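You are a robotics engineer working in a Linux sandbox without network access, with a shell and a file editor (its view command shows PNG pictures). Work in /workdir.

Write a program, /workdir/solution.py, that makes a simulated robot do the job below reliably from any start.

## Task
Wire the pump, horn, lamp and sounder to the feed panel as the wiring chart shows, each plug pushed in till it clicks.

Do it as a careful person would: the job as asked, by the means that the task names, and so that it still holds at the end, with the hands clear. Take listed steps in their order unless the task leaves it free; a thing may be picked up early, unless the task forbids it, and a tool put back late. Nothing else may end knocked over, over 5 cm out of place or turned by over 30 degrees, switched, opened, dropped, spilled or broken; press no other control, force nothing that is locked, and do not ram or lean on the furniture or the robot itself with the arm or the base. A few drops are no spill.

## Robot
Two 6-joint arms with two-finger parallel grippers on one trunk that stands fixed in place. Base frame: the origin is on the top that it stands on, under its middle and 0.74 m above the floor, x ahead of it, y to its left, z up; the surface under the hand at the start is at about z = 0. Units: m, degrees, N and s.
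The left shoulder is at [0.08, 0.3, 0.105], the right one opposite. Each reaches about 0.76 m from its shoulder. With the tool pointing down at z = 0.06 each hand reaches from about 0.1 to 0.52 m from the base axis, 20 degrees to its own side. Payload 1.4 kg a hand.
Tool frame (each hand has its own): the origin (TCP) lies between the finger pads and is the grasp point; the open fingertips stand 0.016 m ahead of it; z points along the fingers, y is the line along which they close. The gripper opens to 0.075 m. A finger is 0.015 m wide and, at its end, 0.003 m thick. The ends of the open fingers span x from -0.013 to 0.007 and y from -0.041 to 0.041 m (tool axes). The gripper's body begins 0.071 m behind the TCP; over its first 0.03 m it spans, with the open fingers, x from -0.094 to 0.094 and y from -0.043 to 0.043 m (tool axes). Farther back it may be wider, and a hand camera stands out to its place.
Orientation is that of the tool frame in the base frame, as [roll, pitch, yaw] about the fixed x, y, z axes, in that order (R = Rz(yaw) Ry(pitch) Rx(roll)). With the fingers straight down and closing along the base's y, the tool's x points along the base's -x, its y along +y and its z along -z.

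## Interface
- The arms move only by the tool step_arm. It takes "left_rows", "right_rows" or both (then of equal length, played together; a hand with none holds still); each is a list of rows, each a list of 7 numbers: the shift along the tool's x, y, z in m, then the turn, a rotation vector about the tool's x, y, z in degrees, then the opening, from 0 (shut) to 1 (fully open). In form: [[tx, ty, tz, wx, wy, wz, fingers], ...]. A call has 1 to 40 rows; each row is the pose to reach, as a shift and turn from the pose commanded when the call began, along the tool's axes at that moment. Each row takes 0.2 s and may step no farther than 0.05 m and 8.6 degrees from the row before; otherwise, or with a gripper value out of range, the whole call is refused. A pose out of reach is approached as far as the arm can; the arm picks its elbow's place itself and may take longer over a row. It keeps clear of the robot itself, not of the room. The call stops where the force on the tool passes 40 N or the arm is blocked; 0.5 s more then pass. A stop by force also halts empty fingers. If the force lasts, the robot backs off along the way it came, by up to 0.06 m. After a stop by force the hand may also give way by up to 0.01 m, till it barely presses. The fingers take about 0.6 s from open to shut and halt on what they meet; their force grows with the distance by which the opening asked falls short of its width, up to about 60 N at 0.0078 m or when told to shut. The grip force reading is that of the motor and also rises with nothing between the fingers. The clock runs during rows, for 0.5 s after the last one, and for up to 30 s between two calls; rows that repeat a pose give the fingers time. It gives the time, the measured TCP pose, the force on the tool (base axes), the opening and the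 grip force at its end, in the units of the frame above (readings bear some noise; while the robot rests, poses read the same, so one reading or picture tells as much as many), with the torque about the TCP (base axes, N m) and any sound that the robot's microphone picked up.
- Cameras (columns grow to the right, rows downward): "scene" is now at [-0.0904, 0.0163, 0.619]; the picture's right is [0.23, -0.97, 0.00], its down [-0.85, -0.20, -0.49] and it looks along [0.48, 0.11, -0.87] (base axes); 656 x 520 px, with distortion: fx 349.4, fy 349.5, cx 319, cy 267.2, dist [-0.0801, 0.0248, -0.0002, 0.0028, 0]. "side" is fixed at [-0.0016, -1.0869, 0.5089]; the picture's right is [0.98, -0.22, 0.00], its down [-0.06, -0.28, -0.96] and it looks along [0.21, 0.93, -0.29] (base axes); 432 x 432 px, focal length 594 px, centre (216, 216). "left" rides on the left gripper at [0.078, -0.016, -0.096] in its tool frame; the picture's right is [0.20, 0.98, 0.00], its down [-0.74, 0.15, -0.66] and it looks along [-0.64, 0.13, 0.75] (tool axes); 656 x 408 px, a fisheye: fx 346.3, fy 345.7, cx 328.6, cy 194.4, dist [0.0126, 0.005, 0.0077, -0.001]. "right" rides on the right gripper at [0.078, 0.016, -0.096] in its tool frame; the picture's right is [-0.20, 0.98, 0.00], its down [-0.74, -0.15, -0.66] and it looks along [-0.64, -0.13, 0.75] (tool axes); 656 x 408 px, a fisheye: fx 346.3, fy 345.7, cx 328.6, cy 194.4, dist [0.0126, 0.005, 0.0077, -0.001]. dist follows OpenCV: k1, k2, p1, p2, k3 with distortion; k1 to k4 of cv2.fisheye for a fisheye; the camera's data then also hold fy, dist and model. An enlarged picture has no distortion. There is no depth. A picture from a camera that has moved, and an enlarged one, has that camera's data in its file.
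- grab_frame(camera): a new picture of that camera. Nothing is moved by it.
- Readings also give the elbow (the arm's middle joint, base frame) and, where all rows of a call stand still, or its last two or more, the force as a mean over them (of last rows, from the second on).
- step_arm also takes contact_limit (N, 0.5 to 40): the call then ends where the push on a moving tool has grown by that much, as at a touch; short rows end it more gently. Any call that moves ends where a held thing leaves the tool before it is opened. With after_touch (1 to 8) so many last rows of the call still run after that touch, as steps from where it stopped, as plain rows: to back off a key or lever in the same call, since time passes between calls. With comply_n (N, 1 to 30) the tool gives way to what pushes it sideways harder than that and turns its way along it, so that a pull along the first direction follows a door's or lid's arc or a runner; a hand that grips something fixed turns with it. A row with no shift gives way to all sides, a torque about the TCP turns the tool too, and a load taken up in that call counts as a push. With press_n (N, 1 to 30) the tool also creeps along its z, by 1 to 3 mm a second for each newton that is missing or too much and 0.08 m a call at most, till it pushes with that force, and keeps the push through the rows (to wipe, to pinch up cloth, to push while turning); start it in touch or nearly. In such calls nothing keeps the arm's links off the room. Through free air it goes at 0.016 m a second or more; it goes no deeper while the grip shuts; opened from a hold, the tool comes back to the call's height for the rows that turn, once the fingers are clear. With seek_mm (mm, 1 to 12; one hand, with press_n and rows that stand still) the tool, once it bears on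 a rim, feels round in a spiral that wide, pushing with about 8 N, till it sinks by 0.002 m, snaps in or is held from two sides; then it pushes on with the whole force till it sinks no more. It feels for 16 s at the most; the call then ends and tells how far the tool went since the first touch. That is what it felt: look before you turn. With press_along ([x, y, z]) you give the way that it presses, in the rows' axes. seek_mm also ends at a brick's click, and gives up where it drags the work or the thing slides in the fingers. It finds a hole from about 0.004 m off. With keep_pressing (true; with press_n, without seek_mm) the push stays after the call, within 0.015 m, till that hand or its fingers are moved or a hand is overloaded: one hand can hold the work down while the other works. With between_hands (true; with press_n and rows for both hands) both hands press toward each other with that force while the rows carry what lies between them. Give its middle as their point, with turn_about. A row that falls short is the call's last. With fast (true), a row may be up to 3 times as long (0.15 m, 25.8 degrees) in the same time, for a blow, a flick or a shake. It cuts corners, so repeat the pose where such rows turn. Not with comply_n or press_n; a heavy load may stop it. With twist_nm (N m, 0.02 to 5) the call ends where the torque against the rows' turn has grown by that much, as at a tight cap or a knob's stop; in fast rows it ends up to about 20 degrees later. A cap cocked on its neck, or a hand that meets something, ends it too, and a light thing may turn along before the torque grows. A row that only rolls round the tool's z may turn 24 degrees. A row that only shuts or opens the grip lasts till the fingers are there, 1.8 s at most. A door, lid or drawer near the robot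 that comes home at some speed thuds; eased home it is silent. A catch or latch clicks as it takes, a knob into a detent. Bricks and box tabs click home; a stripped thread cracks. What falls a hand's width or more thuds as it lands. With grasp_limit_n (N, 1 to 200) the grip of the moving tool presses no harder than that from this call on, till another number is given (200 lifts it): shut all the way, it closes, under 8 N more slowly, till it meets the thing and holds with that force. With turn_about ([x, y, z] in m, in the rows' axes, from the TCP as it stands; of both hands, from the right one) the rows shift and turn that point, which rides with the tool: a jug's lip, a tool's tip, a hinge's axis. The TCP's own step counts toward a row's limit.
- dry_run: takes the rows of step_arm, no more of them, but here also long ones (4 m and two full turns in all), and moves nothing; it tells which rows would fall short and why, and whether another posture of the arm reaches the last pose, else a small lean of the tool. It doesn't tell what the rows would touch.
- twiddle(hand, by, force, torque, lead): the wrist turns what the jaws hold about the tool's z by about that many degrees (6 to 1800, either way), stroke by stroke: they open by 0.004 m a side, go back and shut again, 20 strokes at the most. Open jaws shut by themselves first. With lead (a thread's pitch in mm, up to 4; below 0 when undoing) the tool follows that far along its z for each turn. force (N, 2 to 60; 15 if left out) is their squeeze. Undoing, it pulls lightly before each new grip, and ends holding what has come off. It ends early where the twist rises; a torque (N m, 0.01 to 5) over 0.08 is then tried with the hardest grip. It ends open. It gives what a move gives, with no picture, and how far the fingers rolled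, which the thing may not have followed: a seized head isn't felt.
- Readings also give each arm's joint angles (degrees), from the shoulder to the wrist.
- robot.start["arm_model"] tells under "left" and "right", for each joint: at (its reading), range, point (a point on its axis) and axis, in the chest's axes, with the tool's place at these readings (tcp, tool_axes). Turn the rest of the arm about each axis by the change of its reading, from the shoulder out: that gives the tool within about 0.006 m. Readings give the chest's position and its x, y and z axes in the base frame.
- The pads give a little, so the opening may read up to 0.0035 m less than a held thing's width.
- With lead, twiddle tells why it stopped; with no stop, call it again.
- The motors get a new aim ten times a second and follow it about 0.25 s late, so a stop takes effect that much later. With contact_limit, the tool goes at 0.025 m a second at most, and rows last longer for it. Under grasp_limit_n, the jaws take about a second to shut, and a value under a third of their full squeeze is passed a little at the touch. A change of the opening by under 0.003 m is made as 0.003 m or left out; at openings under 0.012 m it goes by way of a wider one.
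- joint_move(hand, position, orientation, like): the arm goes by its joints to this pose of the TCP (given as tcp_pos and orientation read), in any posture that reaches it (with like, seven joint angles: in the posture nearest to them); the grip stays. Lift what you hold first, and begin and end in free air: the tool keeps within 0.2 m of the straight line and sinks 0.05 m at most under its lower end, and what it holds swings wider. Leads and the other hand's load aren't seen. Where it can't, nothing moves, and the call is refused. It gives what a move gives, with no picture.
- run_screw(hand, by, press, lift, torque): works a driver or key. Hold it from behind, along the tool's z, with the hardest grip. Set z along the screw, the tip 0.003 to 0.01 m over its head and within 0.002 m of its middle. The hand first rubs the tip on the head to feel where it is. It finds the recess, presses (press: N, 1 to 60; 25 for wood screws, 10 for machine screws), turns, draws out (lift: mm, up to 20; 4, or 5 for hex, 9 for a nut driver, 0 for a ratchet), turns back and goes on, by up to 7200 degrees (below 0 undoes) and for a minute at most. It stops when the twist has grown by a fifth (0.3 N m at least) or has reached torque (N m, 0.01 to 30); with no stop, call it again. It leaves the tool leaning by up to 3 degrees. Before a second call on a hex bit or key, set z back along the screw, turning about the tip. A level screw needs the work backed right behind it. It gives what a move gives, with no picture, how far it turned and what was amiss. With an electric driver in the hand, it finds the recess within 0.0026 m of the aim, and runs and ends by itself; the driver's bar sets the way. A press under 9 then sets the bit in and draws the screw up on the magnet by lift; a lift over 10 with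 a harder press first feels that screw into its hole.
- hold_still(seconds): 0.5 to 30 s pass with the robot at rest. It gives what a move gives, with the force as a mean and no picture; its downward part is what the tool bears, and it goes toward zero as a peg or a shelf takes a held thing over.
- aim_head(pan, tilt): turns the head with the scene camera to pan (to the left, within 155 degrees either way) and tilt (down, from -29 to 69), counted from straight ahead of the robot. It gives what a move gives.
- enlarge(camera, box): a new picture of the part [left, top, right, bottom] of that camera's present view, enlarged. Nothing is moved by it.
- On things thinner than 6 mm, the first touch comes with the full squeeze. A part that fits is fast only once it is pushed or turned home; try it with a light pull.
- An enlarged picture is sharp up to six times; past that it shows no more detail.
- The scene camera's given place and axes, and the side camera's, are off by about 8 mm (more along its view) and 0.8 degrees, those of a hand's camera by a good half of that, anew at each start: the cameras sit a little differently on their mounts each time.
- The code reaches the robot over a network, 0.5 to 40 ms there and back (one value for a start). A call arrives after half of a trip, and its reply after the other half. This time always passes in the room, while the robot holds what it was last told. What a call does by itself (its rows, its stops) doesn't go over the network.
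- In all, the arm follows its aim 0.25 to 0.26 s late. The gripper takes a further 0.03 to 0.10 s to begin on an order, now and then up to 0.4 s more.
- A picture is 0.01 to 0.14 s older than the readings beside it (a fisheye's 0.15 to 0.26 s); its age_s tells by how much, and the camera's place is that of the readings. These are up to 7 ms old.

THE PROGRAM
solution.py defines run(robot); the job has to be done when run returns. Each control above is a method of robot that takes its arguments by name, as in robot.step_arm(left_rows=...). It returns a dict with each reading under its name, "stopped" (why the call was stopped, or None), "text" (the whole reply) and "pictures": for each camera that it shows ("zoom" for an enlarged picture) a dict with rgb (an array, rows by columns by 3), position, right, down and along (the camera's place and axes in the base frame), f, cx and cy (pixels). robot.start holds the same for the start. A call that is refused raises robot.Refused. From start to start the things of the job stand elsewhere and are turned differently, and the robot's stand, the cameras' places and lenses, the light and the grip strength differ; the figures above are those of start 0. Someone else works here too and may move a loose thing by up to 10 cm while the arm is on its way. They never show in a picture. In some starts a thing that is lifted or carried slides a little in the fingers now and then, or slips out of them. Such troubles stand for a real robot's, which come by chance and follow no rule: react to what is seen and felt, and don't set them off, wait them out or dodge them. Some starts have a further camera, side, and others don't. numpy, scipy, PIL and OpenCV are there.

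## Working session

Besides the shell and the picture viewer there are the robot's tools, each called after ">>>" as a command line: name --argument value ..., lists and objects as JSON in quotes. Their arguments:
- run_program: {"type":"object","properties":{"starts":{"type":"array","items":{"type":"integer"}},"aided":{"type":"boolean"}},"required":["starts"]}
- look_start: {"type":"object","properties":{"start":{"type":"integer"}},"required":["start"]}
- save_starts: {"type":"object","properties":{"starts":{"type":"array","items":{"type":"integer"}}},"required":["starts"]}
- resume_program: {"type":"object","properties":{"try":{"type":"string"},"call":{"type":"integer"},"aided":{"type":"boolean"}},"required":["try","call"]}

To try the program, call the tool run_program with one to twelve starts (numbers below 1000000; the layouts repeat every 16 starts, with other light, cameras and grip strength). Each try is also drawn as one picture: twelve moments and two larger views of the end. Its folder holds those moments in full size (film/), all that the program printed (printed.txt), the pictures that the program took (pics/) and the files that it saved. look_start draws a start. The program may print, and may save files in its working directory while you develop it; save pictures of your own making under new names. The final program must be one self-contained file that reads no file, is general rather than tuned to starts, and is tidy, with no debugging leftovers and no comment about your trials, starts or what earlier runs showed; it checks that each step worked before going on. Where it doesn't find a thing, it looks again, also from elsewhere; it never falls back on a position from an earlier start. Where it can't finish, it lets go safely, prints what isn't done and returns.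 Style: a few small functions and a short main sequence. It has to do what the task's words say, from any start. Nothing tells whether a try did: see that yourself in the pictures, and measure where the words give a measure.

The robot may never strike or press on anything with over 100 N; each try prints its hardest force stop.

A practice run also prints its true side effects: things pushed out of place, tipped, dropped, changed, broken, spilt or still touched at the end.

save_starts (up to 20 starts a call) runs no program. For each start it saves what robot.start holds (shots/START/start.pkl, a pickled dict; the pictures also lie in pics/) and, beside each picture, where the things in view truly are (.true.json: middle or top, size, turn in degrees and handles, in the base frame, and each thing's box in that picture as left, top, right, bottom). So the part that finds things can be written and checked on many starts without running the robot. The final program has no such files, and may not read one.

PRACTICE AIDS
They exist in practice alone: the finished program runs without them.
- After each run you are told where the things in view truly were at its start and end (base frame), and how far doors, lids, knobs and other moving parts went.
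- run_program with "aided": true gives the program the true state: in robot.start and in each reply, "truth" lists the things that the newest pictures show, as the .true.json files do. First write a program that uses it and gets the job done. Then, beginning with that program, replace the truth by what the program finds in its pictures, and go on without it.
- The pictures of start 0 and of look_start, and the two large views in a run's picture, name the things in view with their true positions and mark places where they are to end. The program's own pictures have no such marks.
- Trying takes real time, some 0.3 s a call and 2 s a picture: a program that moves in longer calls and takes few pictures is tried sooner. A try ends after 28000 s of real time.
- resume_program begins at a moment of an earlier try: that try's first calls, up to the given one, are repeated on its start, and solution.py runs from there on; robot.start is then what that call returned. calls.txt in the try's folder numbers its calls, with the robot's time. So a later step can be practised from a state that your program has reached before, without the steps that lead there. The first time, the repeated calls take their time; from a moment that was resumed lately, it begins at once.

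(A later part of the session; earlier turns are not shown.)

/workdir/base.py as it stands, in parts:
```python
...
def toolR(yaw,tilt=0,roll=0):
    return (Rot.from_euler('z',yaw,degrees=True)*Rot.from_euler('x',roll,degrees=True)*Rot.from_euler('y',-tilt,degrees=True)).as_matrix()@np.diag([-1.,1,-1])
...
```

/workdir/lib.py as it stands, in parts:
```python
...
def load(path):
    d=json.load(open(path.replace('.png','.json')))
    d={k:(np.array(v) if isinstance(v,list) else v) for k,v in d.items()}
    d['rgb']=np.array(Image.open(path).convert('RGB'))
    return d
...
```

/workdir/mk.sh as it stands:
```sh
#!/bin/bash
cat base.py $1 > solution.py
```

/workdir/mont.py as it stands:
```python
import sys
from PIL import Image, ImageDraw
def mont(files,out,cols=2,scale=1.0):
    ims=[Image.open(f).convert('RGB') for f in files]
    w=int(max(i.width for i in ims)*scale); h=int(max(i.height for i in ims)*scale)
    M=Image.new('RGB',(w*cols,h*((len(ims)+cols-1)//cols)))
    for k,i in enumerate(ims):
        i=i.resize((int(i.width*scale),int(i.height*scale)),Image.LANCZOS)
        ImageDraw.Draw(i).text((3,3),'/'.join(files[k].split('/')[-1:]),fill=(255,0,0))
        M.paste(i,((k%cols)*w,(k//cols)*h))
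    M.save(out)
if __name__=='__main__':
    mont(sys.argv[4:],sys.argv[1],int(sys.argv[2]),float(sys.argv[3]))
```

>>> run_program --starts '[0,16]'

```text
start 0: the program ran to its end; ended at 114 s after 104 calls; force stops 0; side effects: none; picture: runs/004_start0/film.png
truly, at the start (base frame, m): orange lead middle [0.323, 0.043, 0.003]; orange plug middle [0.355, 0.285, 0.008], turned -8.0 degrees; orange plug middle [0.291, -0.2, 0.008], turned 173.0 degrees; grey lead middle [0.177, 0.077, 0.003]; grey plug middle [0.183, 0.322, 0.008], turned -2.0 degrees; grey plug middle [0.17, -0.168, 0.008], turned 179.0 degrees; brown lead middle [0.391, 0.05, 0.003]; brown plug middle [0.398, 0.294, 0.008], turned -2.0 degrees; brown plug middle [0.385, -0.195, 0.008], turned 179.0 degrees; purple lead middle [0.234, 0.084, 0.003]; purple plug middle [0.234, 0.329, 0.008], turned 0.0 degrees; purple plug middle [0.234, -0.16, 0.008], turned -180.0 degrees; yellow fuse middle [0.41, -0.315, 0.022], turned -90.0 degrees; red fuse middle [0.41, -0.355, 0.022], turned -90.0 degrees; blue fuse middle [0.41, -0.395, 0.022], turned -90.0 degrees; fuse rack middle [0.41, -0.395, 0.011], turned 0.0 degrees
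truly, at the end (base frame, m): orange lead middle [0.323, 0.043, 0.003]; orange plug middle [0.355, 0.285, 0.008], turned -8.0 degrees; orange plug middle [0.291, -0.2, 0.008], turned 173.0 degrees; grey lead middle [0.177, 0.077, 0.003]; grey plug middle [0.183, 0.322, 0.008], turned -2.0 degrees; grey plug middle [0.17, -0.168, 0.008], turned 179.0 degrees; brown lead middle [0.391, 0.05, 0.003]; brown plug middle [0.398, 0.294, 0.008], turned -2.0 degrees; brown plug middle [0.385, -0.195, 0.008], turned 179.0 degrees; purple lead middle [0.234, 0.084, 0.003]; purple plug middle [0.234, 0.329, 0.008], turned 0.0 degrees; purple plug middle [0.234, -0.16, 0.008], turned -180.0 degrees; blue rocker switch middle [0.24, -0.407, 0.017], turned -94.0 degrees; white rocker switch middle [0.24, -0.465, 0.017], turned -98.0 degrees; yellow rocker switch middle [0.24, -0.349, 0.017], turned -90.0 degrees; red rocker switch middle [0.318, -0.407, 0.017], turned -82.0 degrees
0943  0.0998  0.2659] [-3.5 -0.2 -2.8]
right (0.33, -0.2, 0.1) 0 20 [-4.   0.9  1.2] [0.0873 1.0006 0.8334] [3.9 0.7 2.5]
      2nd [ 0.8 -0.6  0.5] [ 0.0937 -0.1002 -0.2657] [0.2 1.1 1.5]
      wait [ 0.8 -0.6  0.4] [ 0.0937 -0.1002 -0.2657] [0.6 0.7 1.5]
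right (0.33, -0.1, 0.1) 0 20 [ 4.1  1.8 -0.6] [ 0.3742 -0.8003  0.0394] [-3.7 -4.4 -1.6]
      2nd [ 0.6 -0.2  0.1] [-0.3759 -0.0003 -0.0368] [-2.6 -2.5 -1.7]
      wait [ 0.5 -0.2  0.2] [-0.3759 -0.0003 -0.0368] [-1.2 -3.3 -1.3]
right (0.33, 0.05, 0.1) 0 20 [ 0.5 -0.8  2.4] [0.188  0.1    0.0682] [-4.6 -7.7 -2.6]
      2nd [-1.5 -1.4  0. ] [-0.1882  0.4    -0.0677] [1.4 0.  2.2]
      wait [-1.6 -1.4 -0.2] [-0.1882  0.4    -0.0677] [-0.1 -0.5  2.4]
right (0.38, -0.06, 0.06) 0 20 [-1.6 -2.4 -4.1] [-0.8453  0.1059 -1.1071] [ 4.7  3.9 -0.2]
      2nd [-0.3 -0.5 -0.7] [ 0.0938 -0.1002 -0.1657] [ 4.4  4.3 -0.7]
      wait [-0.3 -0.5 -0.6] [ 0.1877 -0.1003 -0.1314] [3.5 2.6 0.3]
right (0.25, -0.1, 0.1) 0 0 [3.6 2.4 0.7] [ 0.4094 -0.8958  1.2031] [4.9 3.6 0.8]
      2nd [0.2 0.3 0.4] [-0.1     0.1     0.0001] [1.4 0.3 1.2]
      wait [0.2 0.3 0.3] [-0.1     0.1     0.0001] [0.8 1.5 1.1]
right (0.25, -0.0, 0.15) 0 30 [-3.2 -2.3  1.6] [-0.   1.1 -0. ] [-2.  -5.5 -2.6]
      2nd [ 0.1 -0.4  0.2] [-0.2598 -0.     -0.15  ] [ 0.2 -1.3  0.4]
      wait [ 0.3 -0.5  0.3] [-0.2598  0.0002 -0.25  ] [1.  0.9 1.8]
right (0.3, -0.15, 0.12) -45 20 [ 4.   0.8 -1.3] [ 0.1108 -0.8179  0.2423] [4.1 3.8 0.6]
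      2nd [-0.1  0.4  0.5] [-0.2129 -0.2114 -0.4   ] [-1.7 -3.1 -3.8]
      wait [-0.1  0.5  0.6] [-0.2129 -0.2114 -0.4   ] [-2.6 -3.3 -3.6]
right (0.3, -0.15, 0.1) -80 20 [-0.3  0.5  0.3] [ 0.5751 -0.3751  0.469 ] [0.1 2.  2.2]
      2nd [-1.1 -0.6 -1.1] [-0.049   0.2776 -0.1026] [-3.  -2.9 -2.5]
      wait [-1.  -0.5 -1.1] [-0.049   0.2776 -0.1026] [-3.3 -2.8 -1.6]
right (0.25, -0.2, 0.1) -80 0 [-0.8 -0.8  1.3] [-0.4125  0.6402 -0.8018] [2.8 1.9 2.2]
      2nd [0.1 1.  0.5] [-0.197  -0.0344 -0.2   ] [4.2 1.2 1.6]
      wait [0.  1.  0.4] [-0.197  -0.0344 -0.2   ] [2.9 0.6 2. ]
right (0.3, -0.1, 0.12) 45 20 [-2.8 -1.3 -0.8] [ 0.2705  0.1274 -0.3971] [-2.9 -2.1 -1.7]
      2nd [3.2 2.4 1.6] [ 0.3592 -0.4896  0.2653] [-4.8 -2.4 -3. ]
      wait [3.3 2.4 1.7] [ 0.3592 -0.4896  0.2653] [-4.2 -3.6 -2.2]
right (0.33, -0.2, 0.1) 0 20 [-3.1  0.7 -1.7] [-0.104   0.7988  1.3664] [ 1.7 -0.2  1.2]
      2nd [-0.3 -0.2 -1.1] [-0.188   0.1    -0.0682] [-0.1  0.5 -0.5]
      wait [-0.2 -0.1 -1. ] [-0.188   0.1    -0.0682] [ 0.  -0.8 -0.6]

start 16: the program ran to its end; ended at 111 s after 104 calls; force stops 0; side effects: none; picture: runs/004_start16/film.png
truly, at the start (base frame, m): orange lead middle [0.323, 0.043, 0.003]; orange plug middle [0.355, 0.285, 0.008], turned -8.0 degrees; orange plug middle [0.291, -0.2, 0.008], turned 173.0 degrees; grey lead middle [0.177, 0.077, 0.003]; grey plug middle [0.183, 0.322, 0.008], turned -2.0 degrees; grey plug middle [0.17, -0.168, 0.008], turned 179.0 degrees; brown lead middle [0.391, 0.05, 0.003]; brown plug middle [0.398, 0.294, 0.008], turned -2.0 degrees; brown plug middle [0.385, -0.195, 0.008], turned 179.0 degrees; purple lead middle [0.234, 0.084, 0.003]; purple plug middle [0.234, 0.329, 0.008], turned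 0.0 degrees; purple plug middle [0.234, -0.16, 0.008], turned -180.0 degrees; yellow fuse middle [0.41, -0.315, 0.022], turned -90.0 degrees; red fuse middle [0.41, -0.355, 0.022], turned -90.0 degrees; blue fuse middle [0.41, -0.395, 0.022], turned -90.0 degrees; fuse rack middle [0.41, -0.395, 0.011], turned 0.0 degrees
truly, at the end (base frame, m): orange lead middle [0.323, 0.043, 0.003]; orange plug middle [0.355, 0.285, 0.008], turned -8.0 degrees; orange plug middle [0.291, -0.2, 0.008], turned 173.0 degrees; grey lead middle [0.177, 0.077, 0.003]; grey plug middle [0.183, 0.322, 0.008], turned -2.0 degrees; grey plug middle [0.17, -0.168, 0.008], turned 179.0 degrees; brown lead middle [0.391, 0.05, 0.003]; brown plug middle [0.398, 0.294, 0.008], turned -2.0 degrees; brown plug middle [0.385, -0.195, 0.008], turned 179.0 degrees; purple lead middle [0.234, 0.084, 0.003]; purple plug middle [0.234, 0.329, 0.008], turned 0.0 degrees; purple plug middle [0.234, -0.16, 0.008], turned -180.0 degrees; blue rocker switch middle [0.24, -0.407, 0.017], turned -94.0 degrees; white rocker switch middle [0.24, -0.465, 0.017], turned -98.0 degrees; yellow rocker switch middle [0.24, -0.349, 0.017], turned -90.0 degrees; red rocker switch middle [0.318, -0.407, 0.017], turned -82.0 degrees
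-0.5 -0.1] [-0.0939 -0.1001  0.0657] [-1.8 -0.7 -0.5]
right (0.33, -0.2, 0.1) 0 20 [-3.2  0.  -1.1] [-0.0964  1.1998  0.1668] [4.6 1.5 2.1]
      2nd [-0.3 -0.6  0.4] [ 0.  -0.3  0. ] [5.1 1.7 1.9]
      wait [-0.3 -0.6  0.4] [ 0.  -0.3  0. ] [4.4 1.8 0.9]
right (0.33, -0.1, 0.1) 0 20 [2.6 1.1 2.3] [ 0.6565 -0.6     0.2429] [-3.5 -3.5 -2.4]
      2nd [1.1 0.3 0.3] [ 0.1867 -0.4005 -0.2309] [-1.5 -3.1 -0.7]
      wait [1.1 0.3 0.3] [ 0.0928 -0.4002 -0.2655] [-1.8 -2.3 -0.6]
right (0.33, 0.05, 0.1) 0 20 [ 0.7  0.5 -0.7] [-0.0002  0.2     0.1   ] [-4.8 -8.3 -2.6]
      2nd [ 0.4  0.  -0.6] [-0.0943  0.2999  0.066 ] [-2.6 -4.  -1. ]
      wait [ 0.4  0.1 -0.6] [-0.0943  0.2999  0.066 ] [-3.  -4.4 -1.3]
right (0.38, -0.06, 0.06) 0 20 [-2.8 -5.4 -1.1] [-1.315   0.308  -1.1754] [4.1 3.6 0.3]
      2nd [-0.2  0.1  0.3] [ 0.187  -0.3005 -0.2311] [1.2 2.1 0. ]
      wait [-0.1  0.2  0.4] [ 0.187  -0.3005 -0.2311] [ 1.5  2.  -0.7]
right (0.25, -0.1, 0.1) 0 0 [ 4.1 -0.6 -1. ] [ 0.4063 -0.5958  1.2021] [1.5 1.1 0.7]
      2nd [-0.8 -0.2 -0.2] [-0.1001  0.0999  0.1001] [3.9 2.4 0.8]
      wait [-0.9 -0.2 -0.2] [-0.1001  0.0999  0.1001] [4.1 1.3 0.1]
right (0.25, -0.0, 0.15) 0 30 [-2.5 -0.7  1. ] [0.1741 1.     0.0985] [-1.3 -2.  -0.6]
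      2nd [ 0.  -0.5  0.3] [-0.0866 -0.     -0.05  ] [-1.6 -4.3 -0.9]
      wait [ 0.1 -0.5  0.3] [-0.0866 -0.     -0.05  ] [-1.6 -2.8 -0.3]
right (0.3, -0.15, 0.12) -45 20 [1.6 0.6 0. ] [-0.1053 -1.0293 -0.156 ] [3.6 2.2 0.7]
      2nd [-0.1 -0.3 -0.4] [-0.0093 -0.2742 -0.2313] [-3.8 -2.8 -3. ]
      wait [-0.1 -0.3 -0.3] [-0.0093 -0.2742 -0.2313] [-3.1 -2.8 -2.8]
right (0.3, -0.15, 0.1) -80 20 [0.1 0.3 0.5] [0.0308 0.3878 0.5635] [-2.3 -1.9 -0.5]
      2nd [-0.5 -0.2 -0.5] [0.016  0.4802 0.0294] [4.5 3.2 0.6]
      wait [-0.5 -0.3 -0.5] [0.016  0.4802 0.0294] [3.  2.9 1.7]
right (0.25, -0.2, 0.1) -80 0 [-2.1  0.1  0. ] [-0.4109  0.034  -1.4003] [2.8 0.8 0.8]
      2nd [-0.8  0.4  0.1] [ 0.1335 -0.1794  0.1998] [-2.9 -0.2 -2.1]
      wait [-0.7  0.5  0.2] [ 0.1335 -0.1794  0.1998] [-3.5 -0.5 -1.4]
right (0.3, -0.1, 0.12) 45 20 [-0.4 -1.1  0.4] [ 0.1267  0.4067 -0.4638] [-4.  -3.1 -2. ]
      2nd [-0.6  1.2  0.4] [0.0663 0.0666 0.3342] [-2.6 -4.1 -2. ]
      wait [-0.6  1.3  0.5] [0.0663 0.0666 0.3342] [-4.  -2.  -1.7]
right (0.33, -0.2, 0.1) 0 20 [ 1.5  1.5 -0.8] [ 0.4706 -0.0955  1.2714] [-5.2 -1.5 -2.1]
      2nd [ 2.   0.9 -0.2] [ 0.0917 -0.6003 -0.3653] [3.4 0.3 0.5]
      wait [ 2.   0.8 -0.2] [ 0.0917 -0.6003 -0.3653] [3.3 0.9 0.4]
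```

```bash
cd /workdir; ls runs runs/004*/ runs/004*/pics | grep -v json | tr '\n' ' '; cat runs/004*/printed.txt
```

```text
runs: 002_start14 003_start0 004_start0 004_start16  runs/004_start0/: calls.txt film film.png log.pkl pics printed.txt solution.py  runs/004_start0/pics: 000_left.png 000_right.png 000_scene.png 000_side.png 007_left.png 012_left.png 016_left.png 021_left.png 022_scene.png 023_side.png 027_left.png 032_left.png 037_left.png 042_left.png 043_scene.png 044_side.png 048_left.png 053_left.png 058_left.png 065_right.png 070_right.png 075_right.png 080_right.png 081_scene.png 082_side.png 086_right.png 091_right.png 096_right.png 101_right.png 102_scene.png 103_side.png 107_right.png 112_right.png 117_right.png 119_scene.png 120_zoom.png 121_zoom.png  runs/004_start16/: calls.txt film film.png log.pkl pics printed.txt solution.py  runs/004_start16/pics: 000_left.png 000_right.png 000_scene.png 000_side.png 007_left.png 011_left.png 016_left.png 021_left.png 022_scene.png 023_side.png 027_left.png 032_left.png 037_left.png 042_left.png 043_scene.png 044_side.png 048_left.png 053_left.png 058_left.png 065_right.png 070_right.png 075_right.png 079_right.png 080_scene.png 081_side.png 085_right.png 090_right.png 095_right.png 100_right.png 101_scene.png 102_side.png 106_right.png 111_right.png 116_right.png 118_scene.png 119_zoom.png 120_zoom.png left (0.33, 0.33, 0.1) 0 20 [-4.2  1.6  2.9] [0.4689 0.8012 0.4677] [ 3.5 -1.   2.2]
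      2nd [ 0.6 -0.5  0.9] [-0.375  -0.4003 -0.0381] [ 0.1 -1.1  2.6]
      wait [ 0.5 -0.5  0.8] [-0.375  -0.4003 -0.0381] [-0.9 -1.3  2.3]
left (0.33, 0.2, 0.1) 0 20 [ 1.5 -1.7  1.5] [-0.4726 -0.4967 -0.973 ] [-4.1  2.4 -1.8]
      2nd [1.  0.  0.3] [ 0.0944 -0.2998  0.2344] [-0.9  0.8  1.5]
      wait [0.9 0.  0.2] [ 0.0944 -0.2998  0.2344] [-0.4  0.   2.5]
left (0.33, 0.05, 0.1) 0 20 [ 2.5 -1.7 -2.8] [ 0.0004  0.5    -0.1   ] [-4.2  3.2 -1.6]
      2nd [ 0.3 -0.2 -1.7] [0.2823 0.1998 0.0021] [ 4.7 -4.9  2.1]
      wait [ 0.2 -0.2 -1.7] [0.2823 0.1998 0.0021] [ 4.5 -3.4  0.6]
left (0.38, 0.12, 0.06) 0 20 [-2.2  5.   0.5] [ 0.4706 -0.0955  1.2714] [ 2.7 -1.9  1.7]
      2nd [-1.8  0.9  0.3] [-0.1877  0.2003 -0.2681] [-4.8  3.8 -1.4]
      wait [-1.8  0.7  0.4] [-0.1878  0.1003 -0.2682] [-3.7  2.6 -0.5]
left (0.25, 0.12, 0.1) 0 0 [ 2.9 -1.5 -0.6] [-0.0044 -0.5    -1.    ] [ 5.2 -2.9  0.7]
      2nd [-0.5 -0.3 -0.5] [0.2    0.0002 0.1   ] [ 4.4 -3.2  1.2]
      wait [-0.6 -0.2 -0.5] [0.2    0.0002 0.1   ] [ 3.7 -2.1  0.6]
left (0.25, 0.12, 0.15) 0 30 [-3.7  1.9  1.7] [-0.3502  1.0994  0.0033] [ 1.7 -3.5  1.9]
      2nd [ 0.3 -0.6  0.5] [-0.  -0.4  0. ] [0.3 0.5 3. ]
      wait [ 0.2 -0.5  0.4] [-0.0003 -0.4    -0.1   ] [0.6 1.4 1.9]
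left (0.3, 0.28, 0.12) 45 20 [0.7 0.7 0.3] [ 0.3646 -0.6263  0.3304] [-3.   1.1 -2.1]
      2nd [ 1.3 -0.4  0.6] [ 0.0046 -0.1371  0.2657] [ 0.4 -0.5 -1.1]
      wait [ 1.3 -0.4  0.6] [ 0.0046 -0.1371  0.2657] [-0.3 -0.5 -1.1]
left (0.3, 0.28, 0.1) 90 20 [ 0.  -1.5 -1.5] [-0.8995  0.0989 -0.5665] [-3.8  1.  -0.7]
      2nd [-0.9 -0.6 -0.5] [0.0998 0.188  0.1686] [-2.9  1.2 -2.5]
      wait [-0.8 -0.6 -0.4] [0.0998 0.188  0.1686] [-1.4  1.2 -2.9]
left (0.25, 0.33, 0.1) 90 0 [-1.3  0.9  0.4] [0.6969 0.5043 0.703 ] [ 4.4 -0.3  1.8]
      2nd [-0.7  0.3  0.6] [-0.1001 -0.0999 -0.0999] [ 2.7 -1.1  1.6]
      wait [-0.7  0.2  0.5] [-0.2     0.0002 -0.1   ] [ 2.2 -0.2  1.4]
left (0.3, 0.2, 0.12) -45 20 [-1.1  0.7  0.8] [0.3449 0.08   0.3679] [-2.  1. -2.]
      2nd [-0.2  0.2  1. ] [ 0.1325 -0.1332 -0.2316] [0.2 0.3 1.5]
      wait [-0.2  0.2  0.9] [ 0.1325 -0.1332 -0.2316] [-0.5 -0.4  1.1]
left (0.33, 0.33, 0.1) 0 20 [-0.5 -2.1 -1. ] [-0.8452  0.1066 -1.2071] [-5.1 -0.8 -1.8]
      2nd [ 0.4 -0.3 -0.7] [-0.0946  0.1998  0.266 ] [-4.4  0.  -1.8]
      wait [ 0.5 -0.3 -0.6] [-0.0943  0.0998  0.2659] [-3.5 -0.2 -2.8]
right (0.33, -0.2, 0.1) 0 20 [-4.   0.9  1.2] [0.0873 1.0006 0.8334] [3.9 0.7 2.5]
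      2nd [ 0.8 -0.6  0.5] [ 0.0937 -0.1002 -0.2657] [0.2 1.1 1.5]
      wait [ 0.8 -0.6  0.4] [ 0.0937 -0.1002 -0.2657] [0.6 0.7 1.5]
right (0.33, -0.1, 0.1) 0 20 [ 4.1  1.8 -0.6] [ 0.3742 -0.8003  0.0394] [-3.7 -4.4 -1.6]
      2nd [ 0.6 -0.2  0.1] [-0.3759 -0.0003 -0.0368] [-2.6 -2.5 -1.7]
      wait [ 0.5 -0.2  0.2] [-0.3759 -0.0003 -0.0368] [-1.2 -3.3 -1.3]
right (0.33, 0.05, 0.1) 0 20 [ 0.5 -0.8  2.4] [0.188  0.1    0.0682] [-4.6 -7.7 -2.6]
      2nd [-1.5 -1.4  0. ] [-0.1882  0.4    -0.0677] [1.4 0.  2.2]
      wait [-1.6 -1.4 -0.2] [-0.1882  0.4    -0.0677] [-0.1 -0.5  2.4]
right (0.38, -0.06, 0.06) 0 20 [-1.6 -2.4 -4.1] [-0.8453  0.1059 -1.1071] [ 4.7  3.9 -0.2]
      2nd [-0.3 -0.5 -0.7] [ 0.0938 -0.1002 -0.1657] [ 4.4  4.3 -0.7]
      wait [-0.3 -0.5 -0.6] [ 0.1877 -0.1003 -0.1314] [3.5 2.6 0.3]
right (0.25, -0.1, 0.1) 0 0 [3.6 2.4 0.7] [ 0.4094 -0.8958  1.2031] [4.9 3.6 0.8]
      2nd [0.2 0.3 0.4] [-0.1     0.1     0.0001] [1.4 0.3 1.2]
      wait [0.2 0.3 0.3] [-0.1     0.1     0.0001] [0.8 1.5 1.1]
right (0.25, -0.0, 0.15) 0 30 [-3.2 -2.3  1.6] [-0.   1.1 -0. ] [-2.  -5.5 -2.6]
      2nd [ 0.1 -0.4  0.2] [-0.2598 -0.     -0.15  ] [ 0.2 -1.3  0.4]
      wait [ 0.3 -0.5  0.3] [-0.2598  0.0002 -0.25  ] [1.  0.9 1.8]
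right (0.3, -0.15, 0.12) -45 20 [ 4.   0.8 -1.3] [ 0.1108 -0.8179  0.2423] [4.1 3.8 0.6]
      2nd [-0.1  0.4  0.5] [-0.2129 -0.2114 -0.4   ] [-1.7 -3.1 -3.8]
      wait [-0.1  0.5  0.6] [-0.2129 -0.2114 -0.4   ] [-2.6 -3.3 -3.6]
right (0.3, -0.15, 0.1) -80 20 [-0.3  0.5  0.3] [ 0.5751 -0.3751  0.469 ] [0.1 2.  2.2]
      2nd [-1.1 -0.6 -1.1] [-0.049   0.2776 -0.1026] [-3.  -2.9 -2.5]
      wait [-1.  -0.5 -1.1] [-0.049   0.2776 -0.1026] [-3.3 -2.8 -1.6]
right (0.25, -0.2, 0.1) -80 0 [-0.8 -0.8  1.3] [-0.4125  0.6402 -0.8018] [2.8 1.9 2.2]
      2nd [0.1 1.  0.5] [-0.197  -0.0344 -0.2   ] [4.2 1.2 1.6]
      wait [0.  1.  0.4] [-0.197  -0.0344 -0.2   ] [2.9 0.6 2. ]
right (0.3, -0.1, 0.12) 45 20 [-2.8 -1.3 -0.8] [ 0.2705  0.1274 -0.3971] [-2.9 -2.1 -1.7]
      2nd [3.2 2.4 1.6] [ 0.3592 -0.4896  0.2653] [-4.8 -2.4 -3. ]
      wait [3.3 2.4 1.7] [ 0.3592 -0.4896  0.2653] [-4.2 -3.6 -2.2]
right (0.33, -0.2, 0.1) 0 20 [-3.1  0.7 -1.7] [-0.104   0.7988  1.3664] [ 1.7 -0.2  1.2]
      2nd [-0.3 -0.2 -1.1] [-0.188   0.1    -0.0682] [-0.1  0.5 -0.5]
      wait [-0.2 -0.1 -1. ] [-0.188   0.1    -0.0682] [ 0.  -0.8 -0.6]
left (0.33, 0.33, 0.1) 0 20 [-5.   0.5  0.9] [0.1842 0.801  0.6671] [ 3.9 -0.8  1.1]
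      2nd [ 0.1 -0.1  1.5] [-0.0935 -0.4001  0.0655] [-0.1 -0.9  1.6]
      wait [ 0.  -0.1  1.5] [-0.0932 -0.4002  0.1655] [-0.1 -1.7  2.3]
left (0.33, 0.2, 0.1) 0 20 [ 0.3 -0.6 -2.3] [-0.3772 -0.197  -1.0375] [-4.   1.8 -2.1]
      2nd [ 2.5 -1.1  1.1] [-0.1876 -0.5    -0.0692] [-4.6  3.1 -2.4]
      wait [ 2.3 -1.1  1.1] [-0.1877 -0.4    -0.0691] [-4.2  2.2 -2.9]
left (0.33, 0.05, 0.1) 0 20 [-1.2  0.7 -0.8] [ 0.0003  0.3    -0.1   ] [-4.6  4.5 -1.4]
      2nd [ 0.9 -0.6 -0.1] [-0.   0.3  0. ] [-3.9  5.1 -1.3]
      wait [ 1.  -0.7  0. ] [-0.   0.3  0. ] [-3.6  4.5 -2.5]
left (0.38, 0.12, 0.06) 0 20 [-1.5  3.8  0.8] [ 0.7527 -0.1947  1.0749] [-0.7  0.1  2.8]
      2nd [-1.   0.4 -0.4] [ 0.  -0.1 -0. ] [-1.7  0.6  0.7]
      wait [-1.   0.4 -0.5] [ 0.  -0.1 -0. ] [-1.4  0.9  1.7]
left (0.25, 0.12, 0.1) 0 0 [ 2.5  1.2 -1.1] [-0.0017 -0.2    -1.    ] [-1.2  1.7 -2.1]
      2nd [ 0.1 -0.7 -0.5] [0.2    0.0003 0.2   ] [-1.   1.2 -3.2]
      wait [ 0.2 -0.8 -0.4] [0.1    0.0002 0.2   ] [-0.6  1.3 -2.6]
left (0.25, 0.12, 0.15) 0 30 [-2.7  0.2  0.9] [-0.261  0.9   -0.148] [ 1.8 -2.9  2.7]
      2nd [-0.2 -0.4  0.6] [-0.0865 -0.1001  0.0499] [ 1.2 -1.4  2.5]
      wait [-0.2 -0.3  0.5] [-0.0865 -0.1001  0.0499] [1.  0.4 1.5]
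left (0.3, 0.28, 0.12) 45 20 [1.5 1.1 0.5] [ 0.2973 -0.6933  0.0957] [-3.4  0.  -3.1]
      2nd [ 0.7 -0.5  0.5] [ 0.1412 -0.1417 -0.2   ] [-3.2  1.8 -2.9]
      wait [ 0.8 -0.5  0.6] [ 0.1412 -0.1417 -0.2   ] [-2.7  0.8 -3.4]
left (0.3, 0.28, 0.1) 90 20 [-1.3 -0.9 -0.7] [-0.6     0.0941  0.0337] [-4.2  1.2 -2.5]
      2nd [-0.1 -1.5  0.1] [-0.6   -0.001  0.2  ] [-3.5  1.  -2.3]
      wait [ 0.  -1.5  0.2] [-0.6    -0.0016  0.3   ] [-3.1  1.7 -2.4]
left (0.25, 0.33, 0.1) 90 0 [-0.4  3.2  0.6] [1.0957 0.7067 0.7067] [3.6 1.9 1.3]
      2nd [-0.4 -1.1  0. ] [-0.0998  0.1002 -0.2001] [2.9 2.6 1.7]
      wait [-0.4 -1.2  0. ] [-0.0998  0.1002 -0.2001] [2.6 1.3 1.4]
left (0.3, 0.2, 0.12) -45 20 [-2.2  1.6  0.3] [ 0.1295 -0.2695  0.5029] [-3.7  2.  -2.5]
      2nd [ 1.3 -0.9  0.9] [-0.0759 -0.2075 -0.4656] [-4.   2.6 -2.8]
      wait [ 1.4 -1.   1. ] [-0.0759 -0.2075 -0.4656] [-3.2  1.9 -2.5]
left (0.33, 0.33, 0.1) 0 20 [-1.7 -2.6 -1. ] [-0.3732  0.4029 -1.0355] [-3.1 -1.2 -0.6]
      2nd [ 0.2 -0.6 -0.2] [-0.0939 -0.1    -0.0343] [-3.1 -0.8 -1.7]
      wait [ 0.3 -0.5 -0.1] [-0.0939 -0.1001  0.0657] [-1.8 -0.7 -0.5]
right (0.33, -0.2, 0.1) 0 20 [-3.2  0.  -1.1] [-0.0964  1.1998  0.1668] [4.6 1.5 2.1]
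      2nd [-0.3 -0.6  0.4] [ 0.  -0.3  0. ] [5.1 1.7 1.9]
      wait [-0.3 -0.6  0.4] [ 0.  -0.3  0. ] [4.4 1.8 0.9]
right (0.33, -0.1, 0.1) 0 20 [2.6 1.1 2.3] [ 0.6565 -0.6     0.2429] [-3.5 -3.5 -2.4]
      2nd [1.1 0.3 0.3] [ 0.1867 -0.4005 -0.2309] [-1.5 -3.1 -0.7]
      wait [1.1 0.3 0.3] [ 0.0928 -0.4002 -0.2655] [-1.8 -2.3 -0.6]
right (0.33, 0.05, 0.1) 0 20 [ 0.7  0.5 -0.7] [-0.0002  0.2     0.1   ] [-4.8 -8.3 -2.6]
      2nd [ 0.4  0.  -0.6] [-0.0943  0.2999  0.066 ] [-2.6 -4.  -1. ]
      wait [ 0.4  0.1 -0.6] [-0.0943  0.2999  0.066 ] [-3.  -4.4 -1.3]
right (0.38, -0.06, 0.06) 0 20 [-2.8 -5.4 -1.1] [-1.315   0.308  -1.1754] [4.1 3.6 0.3]
      2nd [-0.2  0.1  0.3] [ 0.187  -0.3005 -0.2311] [1.2 2.1 0. ]
      wait [-0.1  0.2  0.4] [ 0.187  -0.3005 -0.2311] [ 1.5  2.  -0.7]
right (0.25, -0.1, 0.1) 0 0 [ 4.1 -0.6 -1. ] [ 0.4063 -0.5958  1.2021] [1.5 1.1 0.7]
      2nd [-0.8 -0.2 -0.2] [-0.1001  0.0999  0.1001] [3.9 2.4 0.8]
      wait [-0.9 -0.2 -0.2] [-0.1001  0.0999  0.1001] [4.1 1.3 0.1]
right (0.25, -0.0, 0.15) 0 30 [-2.5 -0.7  1. ] [0.1741 1.     0.0985] [-1.3 -2.  -0.6]
      2nd [ 0.  -0.5  0.3] [-0.0866 -0.     -0.05  ] [-1.6 -4.3 -0.9]
      wait [ 0.1 -0.5  0.3] [-0.0866 -0.     -0.05  ] [-1.6 -2.8 -0.3]
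right (0.3, -0.15, 0.12) -45 20 [1.6 0.6 0. ] [-0.1053 -1.0293 -0.156 ] [3.6 2.2 0.7]
      2nd [-0.1 -0.3 -0.4] [-0.0093 -0.2742 -0.2313] [-3.8 -2.8 -3. ]
      wait [-0.1 -0.3 -0.3] [-0.0093 -0.2742 -0.2313] [-3.1 -2.8 -2.8]
right (0.3, -0.15, 0.1) -80 20 [0.1 0.3 0.5] [0.0308 0.3878 0.5635] [-2.3 -1.9 -0.5]
      2nd [-0.5 -0.2 -0.5] [0.016  0.4802 0.0294] [4.5 3.2 0.6]
      wait [-0.5 -0.3 -0.5] [0.016  0.4802 0.0294] [3.  2.9 1.7]
right (0.25, -0.2, 0.1) -80 0 [-2.1  0.1  0. ] [-0.4109  0.034  -1.4003] [2.8 0.8 0.8]
      2nd [-0.8  0.4  0.1] [ 0.1335 -0.1794  0.1998] [-2.9 -0.2 -2.1]
      wait [-0.7  0.5  0.2] [ 0.1335 -0.1794  0.1998] [-3.5 -0.5 -1.4]
right (0.3, -0.1, 0.12) 45 20 [-0.4 -1.1  0.4] [ 0.1267  0.4067 -0.4638] [-4.  -3.1 -2. ]
      2nd [-0.6  1.2  0.4] [0.0663 0.0666 0.3342] [-2.6 -4.1 -2. ]
      wait [-0.6  1.3  0.5] [0.0663 0.0666 0.3342] [-4.  -2.  -1.7]
right (0.33, -0.2, 0.1) 0 20 [ 1.5  1.5 -0.8] [ 0.4706 -0.0955  1.2714] [-5.2 -1.5 -2.1]
      2nd [ 2.   0.9 -0.2] [ 0.0917 -0.6003 -0.3653] [3.4 0.3 0.5]
      wait [ 2.   0.8 -0.2] [ 0.0917 -0.6003 -0.3653] [3.3 0.9 0.4]
```

```bash
cd /workdir; P=runs/004_start0/pics; python3 mont.py pics/a.png 2 1 $P/022_scene.png $P/043_scene.png $P/119_scene.png $P/120_zoom.png;  python3 mont.py pics/b.png 2 1 $P/012_left.png $P/021_left.png $P/042_left.png $P/080_right.png $P/023_side.png $P/103_side.png
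```

```text
(no output)
```

View /workdir/pics/a.png

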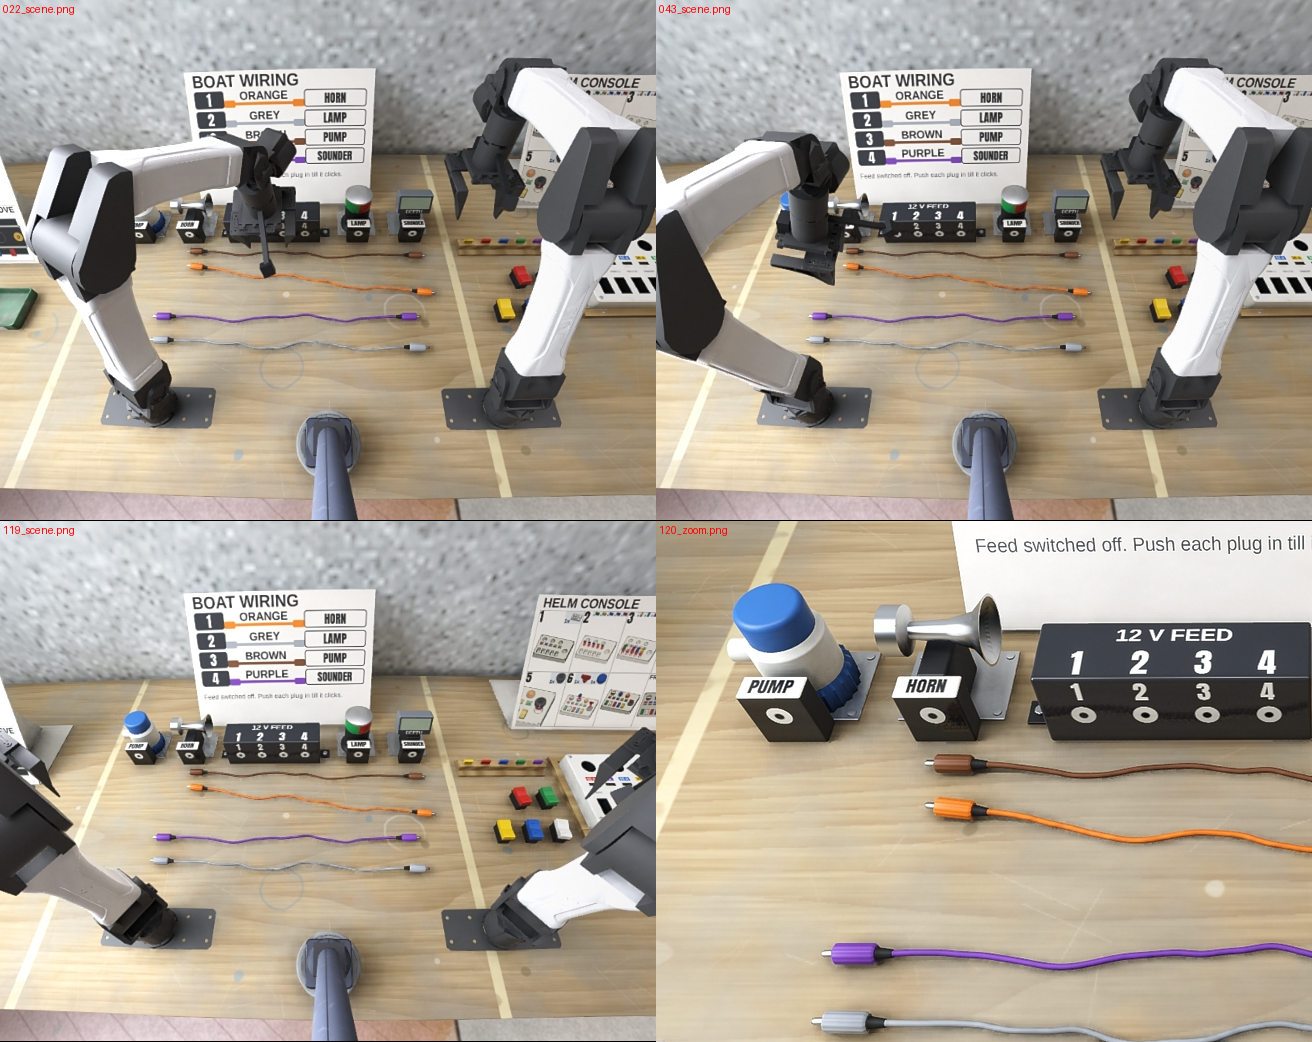

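View /workdir/pics/b.png

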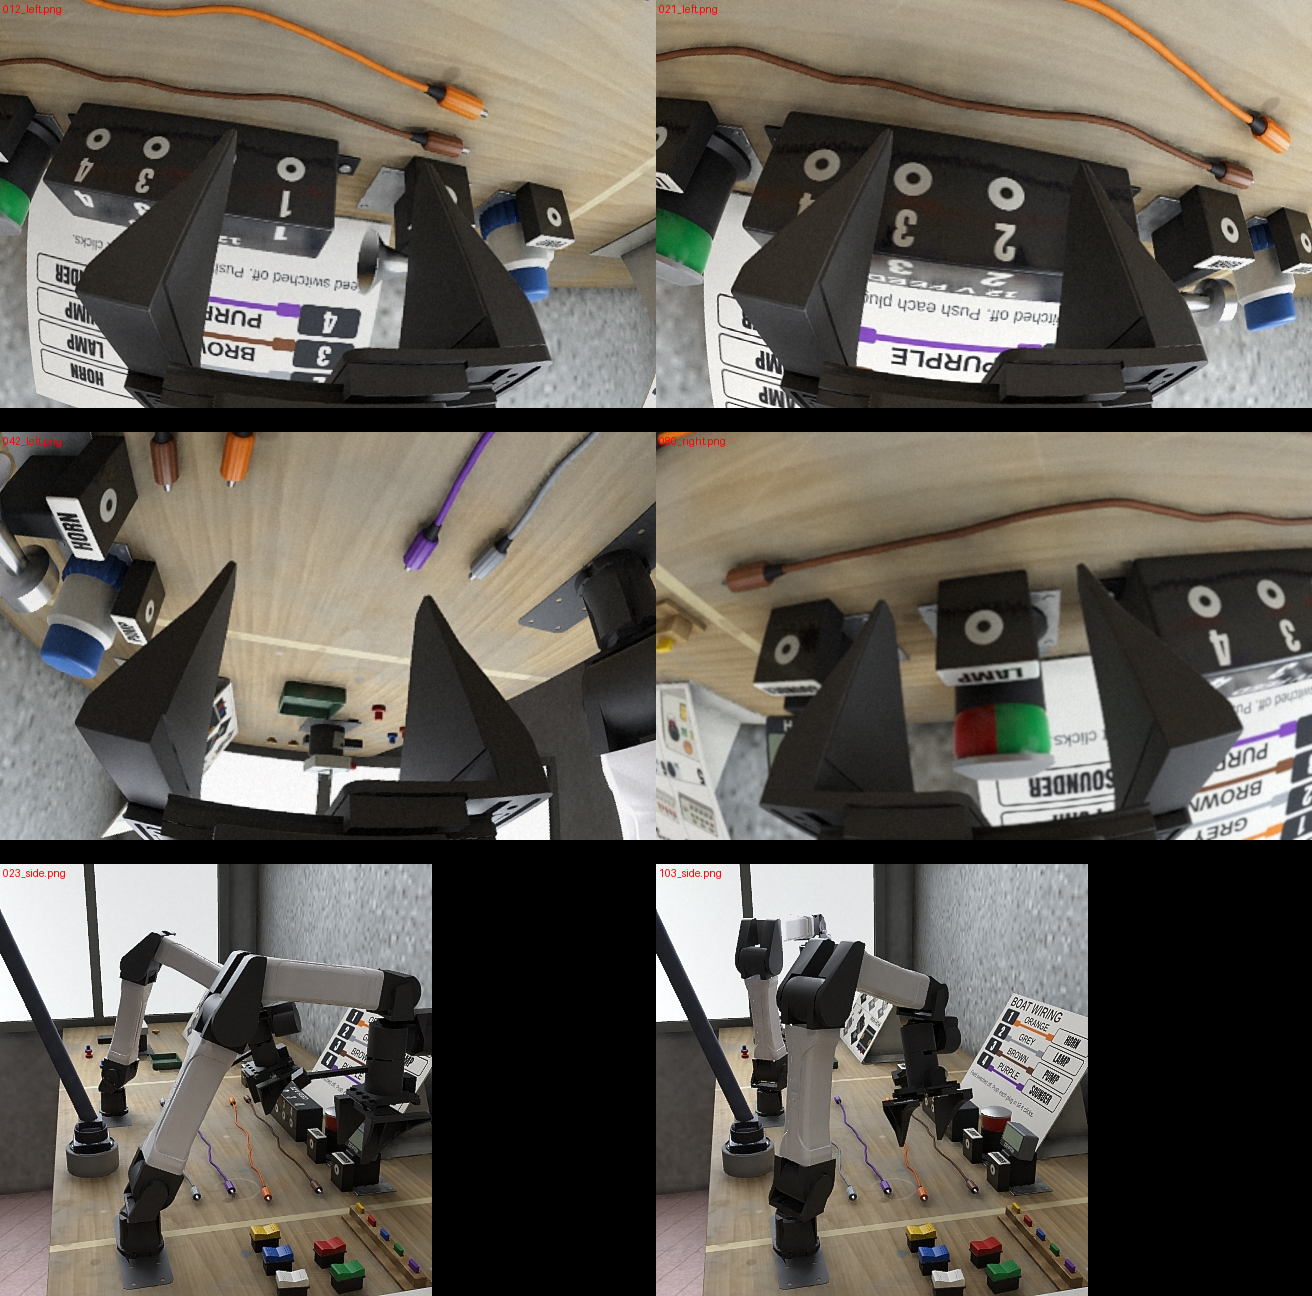

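```bash
cd /workdir
python3 - <<'E'
from lib import *
import glob
tiles=[]
for s in range(16):
    row=[]
    for cam in ('scene','left','right'):
        p=load(f'shots/{s}/pics/000_{cam}.png'); im=p['rgb'].astype(float)
        T=json.load(open(f'shots/{s}/pics/000_{cam}.true.json'))['things']
        hsv=cv2.cvtColor(p['rgb'],cv2.COLOR_RGB2HSV)
        m=(hsv[...,0]>8)&(hsv[...,0]<28)&(hsv[...,1]>25)&(hsv[...,1]<130)&(hsv[...,2]>80)
        tab=np.median(im[m],0)
        out=f'{s} {cam[0]} tab {tab.astype(int)} {m.mean():.2f}'
        if cam=='scene':
            seen=set()
            for t in T:
                if 'plug' in t['name'] and t['name'] not in seen:
                    l,tp,r,b=t['box']; u,v=(l+r)//2,(tp+b)//2
                    if not(3<u<650 and 3<v<im.shape[0]-3): continue
                    seen.add(t['name'])
                    c=np.median(im[v-1:v+2,u-2:u+3].reshape(-1,3),0)
                    out+=f" {t['name'][:2]}{np.round(c/tab,2)}"
            print(out,end='')
        else: print(' |',cam[0],tab.astype(int),end='')
    print()
E
```

```text
0 s tab [169 151 125] 0.41 or[1.44 0.93 0.47] gr[1.02 1.18 1.5 ] br[0.75 0.57 0.52] pu[0.8  0.54 1.54] | l [173 158 130] | r [165 148 115]
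1 s tab [172 156 126] 0.39 or[1.35 0.9  0.53] gr[0.83 0.96 1.24] br[0.73 0.55 0.5 ] pu[0.71 0.53 1.35] | l [194 169 132] | r [159 135 101]
2 s tab [181 162 134] 0.36 or[1.22 0.77 0.46] gr[0.82 0.93 1.18] br[0.72 0.52 0.46] pu[0.82 0.59 1.48] | l [185 168 136] | r [168 146 112]
3 s tab [186 163 132] 0.40 or[1.19 0.75 0.36] gr[0.85 1.   1.26] br[0.75 0.58 0.54] pu[0.62 0.42 1.24] | l [202 176 140] | r [163 142 110]
4 s tab [205 180 149] 0.41 or[1.24 0.84 0.44] gr[0.62 0.71 0.89] br[0.69 0.52 0.44] pu[0.75 0.54 1.37] | l [197 187 151] | r [181 154 118]
5 s tab [152 139 117] 0.42 or[1.31 0.85 0.39] gr[0.99 1.14 1.45] br[0.71 0.52 0.45] pu[0.79 0.57 1.49] | l [169 152 122] | r [173 151 117]
6 s tab [213 184 150] 0.57 or[1.16 0.74 0.33] gr[1.   1.16 1.42] br[0.66 0.48 0.37] pu[0.69 0.46 1.26] | l [171 152 121] | r [157 139 104]
7 s tab [174 158 128] 0.39 or[1.36 0.9  0.48] gr[0.89 1.03 1.3 ] br[0.75 0.56 0.46] pu[0.78 0.56 1.45] | l [170 153 117] | r [164 146 108]Traceback (most recent call last):
  File "<stdin>", line 17, in <module>
KeyError: 'box'
```

```bash
cd /workdir; cat > v0.py <<'E'
from lib import *
def rings(p):
    g=cv2.GaussianBlur(p['rgb'].astype(np.float32).mean(2),(0,0),0.6)
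    g=cv2.resize(g,None,fx=2,fy=2,interpolation=cv2.INTER_CUBIC)
    out=[]
    for th in (50,70,90,110,130,150):
        cs,H=cv2.findContours((g>th).astype(np.uint8),cv2.RETR_CCOMP,cv2.CHAIN_APPROX_NONE)
        if H is None: continue
        for c,h in zip(cs,H[0]):
            if h[3]<0 or len(c)<5: continue
            o=cs[h[3]]
            if len(o)<30 or len(o)>1500: continue
            (x,y),(a,b),an=cv2.fitEllipse(o); A=cv2.contourArea(o); ah=cv2.contourArea(c)
            q=(o[:,0]-[x,y])@cv2.getRotationMatrix2D((0,0),an,1)[:,:2].T/[a/2,b/2]
            res=np.abs(np.linalg.norm(q,axis=1)-1).mean()
            if res<0.035 and 0.03<ah/A<0.3 and np.linalg.norm(c[:,0].mean(0)-[x,y])<0.12*a and a/b>0.3:
                out.append(((x-.5)/2,(y-.5)/2,a/2,b/2,res,ah/A))
    out.sort(key=lambda r:r[4]); keep=[]
    for r in out:
        if all(np.hypot(r[0]-k[0],r[1]-k[1])>r[2]/2 for k in keep): keep.append(r)
    return np.array(keep).reshape(-1,6)
CH={'orange':(0.43,-0.68),'grey':(-0.15,0.21),'brown':(0.28,-0.14),'purple':(0.36,0.97)}
def chroma(p):
    im=cv2.GaussianBlur(p['rgb'].astype(np.float32),(0,0),0.7)+4
    hsv=cv2.cvtColor(p['rgb'],cv2.COLOR_RGB2HSV)
    m=(hsv[...,0]>8)&(hsv[...,0]<28)&(hsv[...,1]>25)&(hsv[...,1]<130)&(hsv[...,2]>80)
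    l=np.log(im/np.median(im[m],0))
    return l[...,0]-l[...,1],l[...,2]-l[...,1],l.mean(2)
def masks(p):
    a,b,v=chroma(p)
    return {'orange':(a>0.22)&(b<-0.3)&(v>-0.65)&(a<-b*1.1),'purple':(a>0.12)&(b>0.5),'brown':(a>0.15)&(b>-0.45)&(b<0.1)&(v<-0.15)&(a>-b*1.1),'grey':(a<-0.08)&(b>0.13)&(b<0.45)&(v>-0.8)}
if __name__=='__main__':
    P='runs/004_start0/pics/'; T=[]
    for f in ('012_left','042_left','080_right','120_zoom'):
        p=load(P+f+'.png'); m=masks(p); o=p['rgb']//3
        for k,c in zip(('orange','purple','brown','grey'),((255,160,0),(200,0,255),(255,0,0),(0,255,255))): o[m[k]]=c
        for r in rings(p): cv2.circle(o,(int(r[0]),int(r[1])),int(r[3]/2),(0,255,0),2)
        print(f,rings(p)[:,5]**.5)
        Image.fromarray(o).save(f'pics/t_{f}.png'); T.append(f'pics/t_{f}.png')
    import mont; mont.mont(T,'pics/a.png',2,0.8)
E
python3 v0.py
```

```text
012_left [0.3226 0.4573 0.3912 0.2837]
042_left [0.2956 0.3885]
080_right [0.2975 0.3149 0.3229 0.369 ]
120_zoom [0.313  0.3599 0.3117 0.3533 0.3829 0.2833]
```

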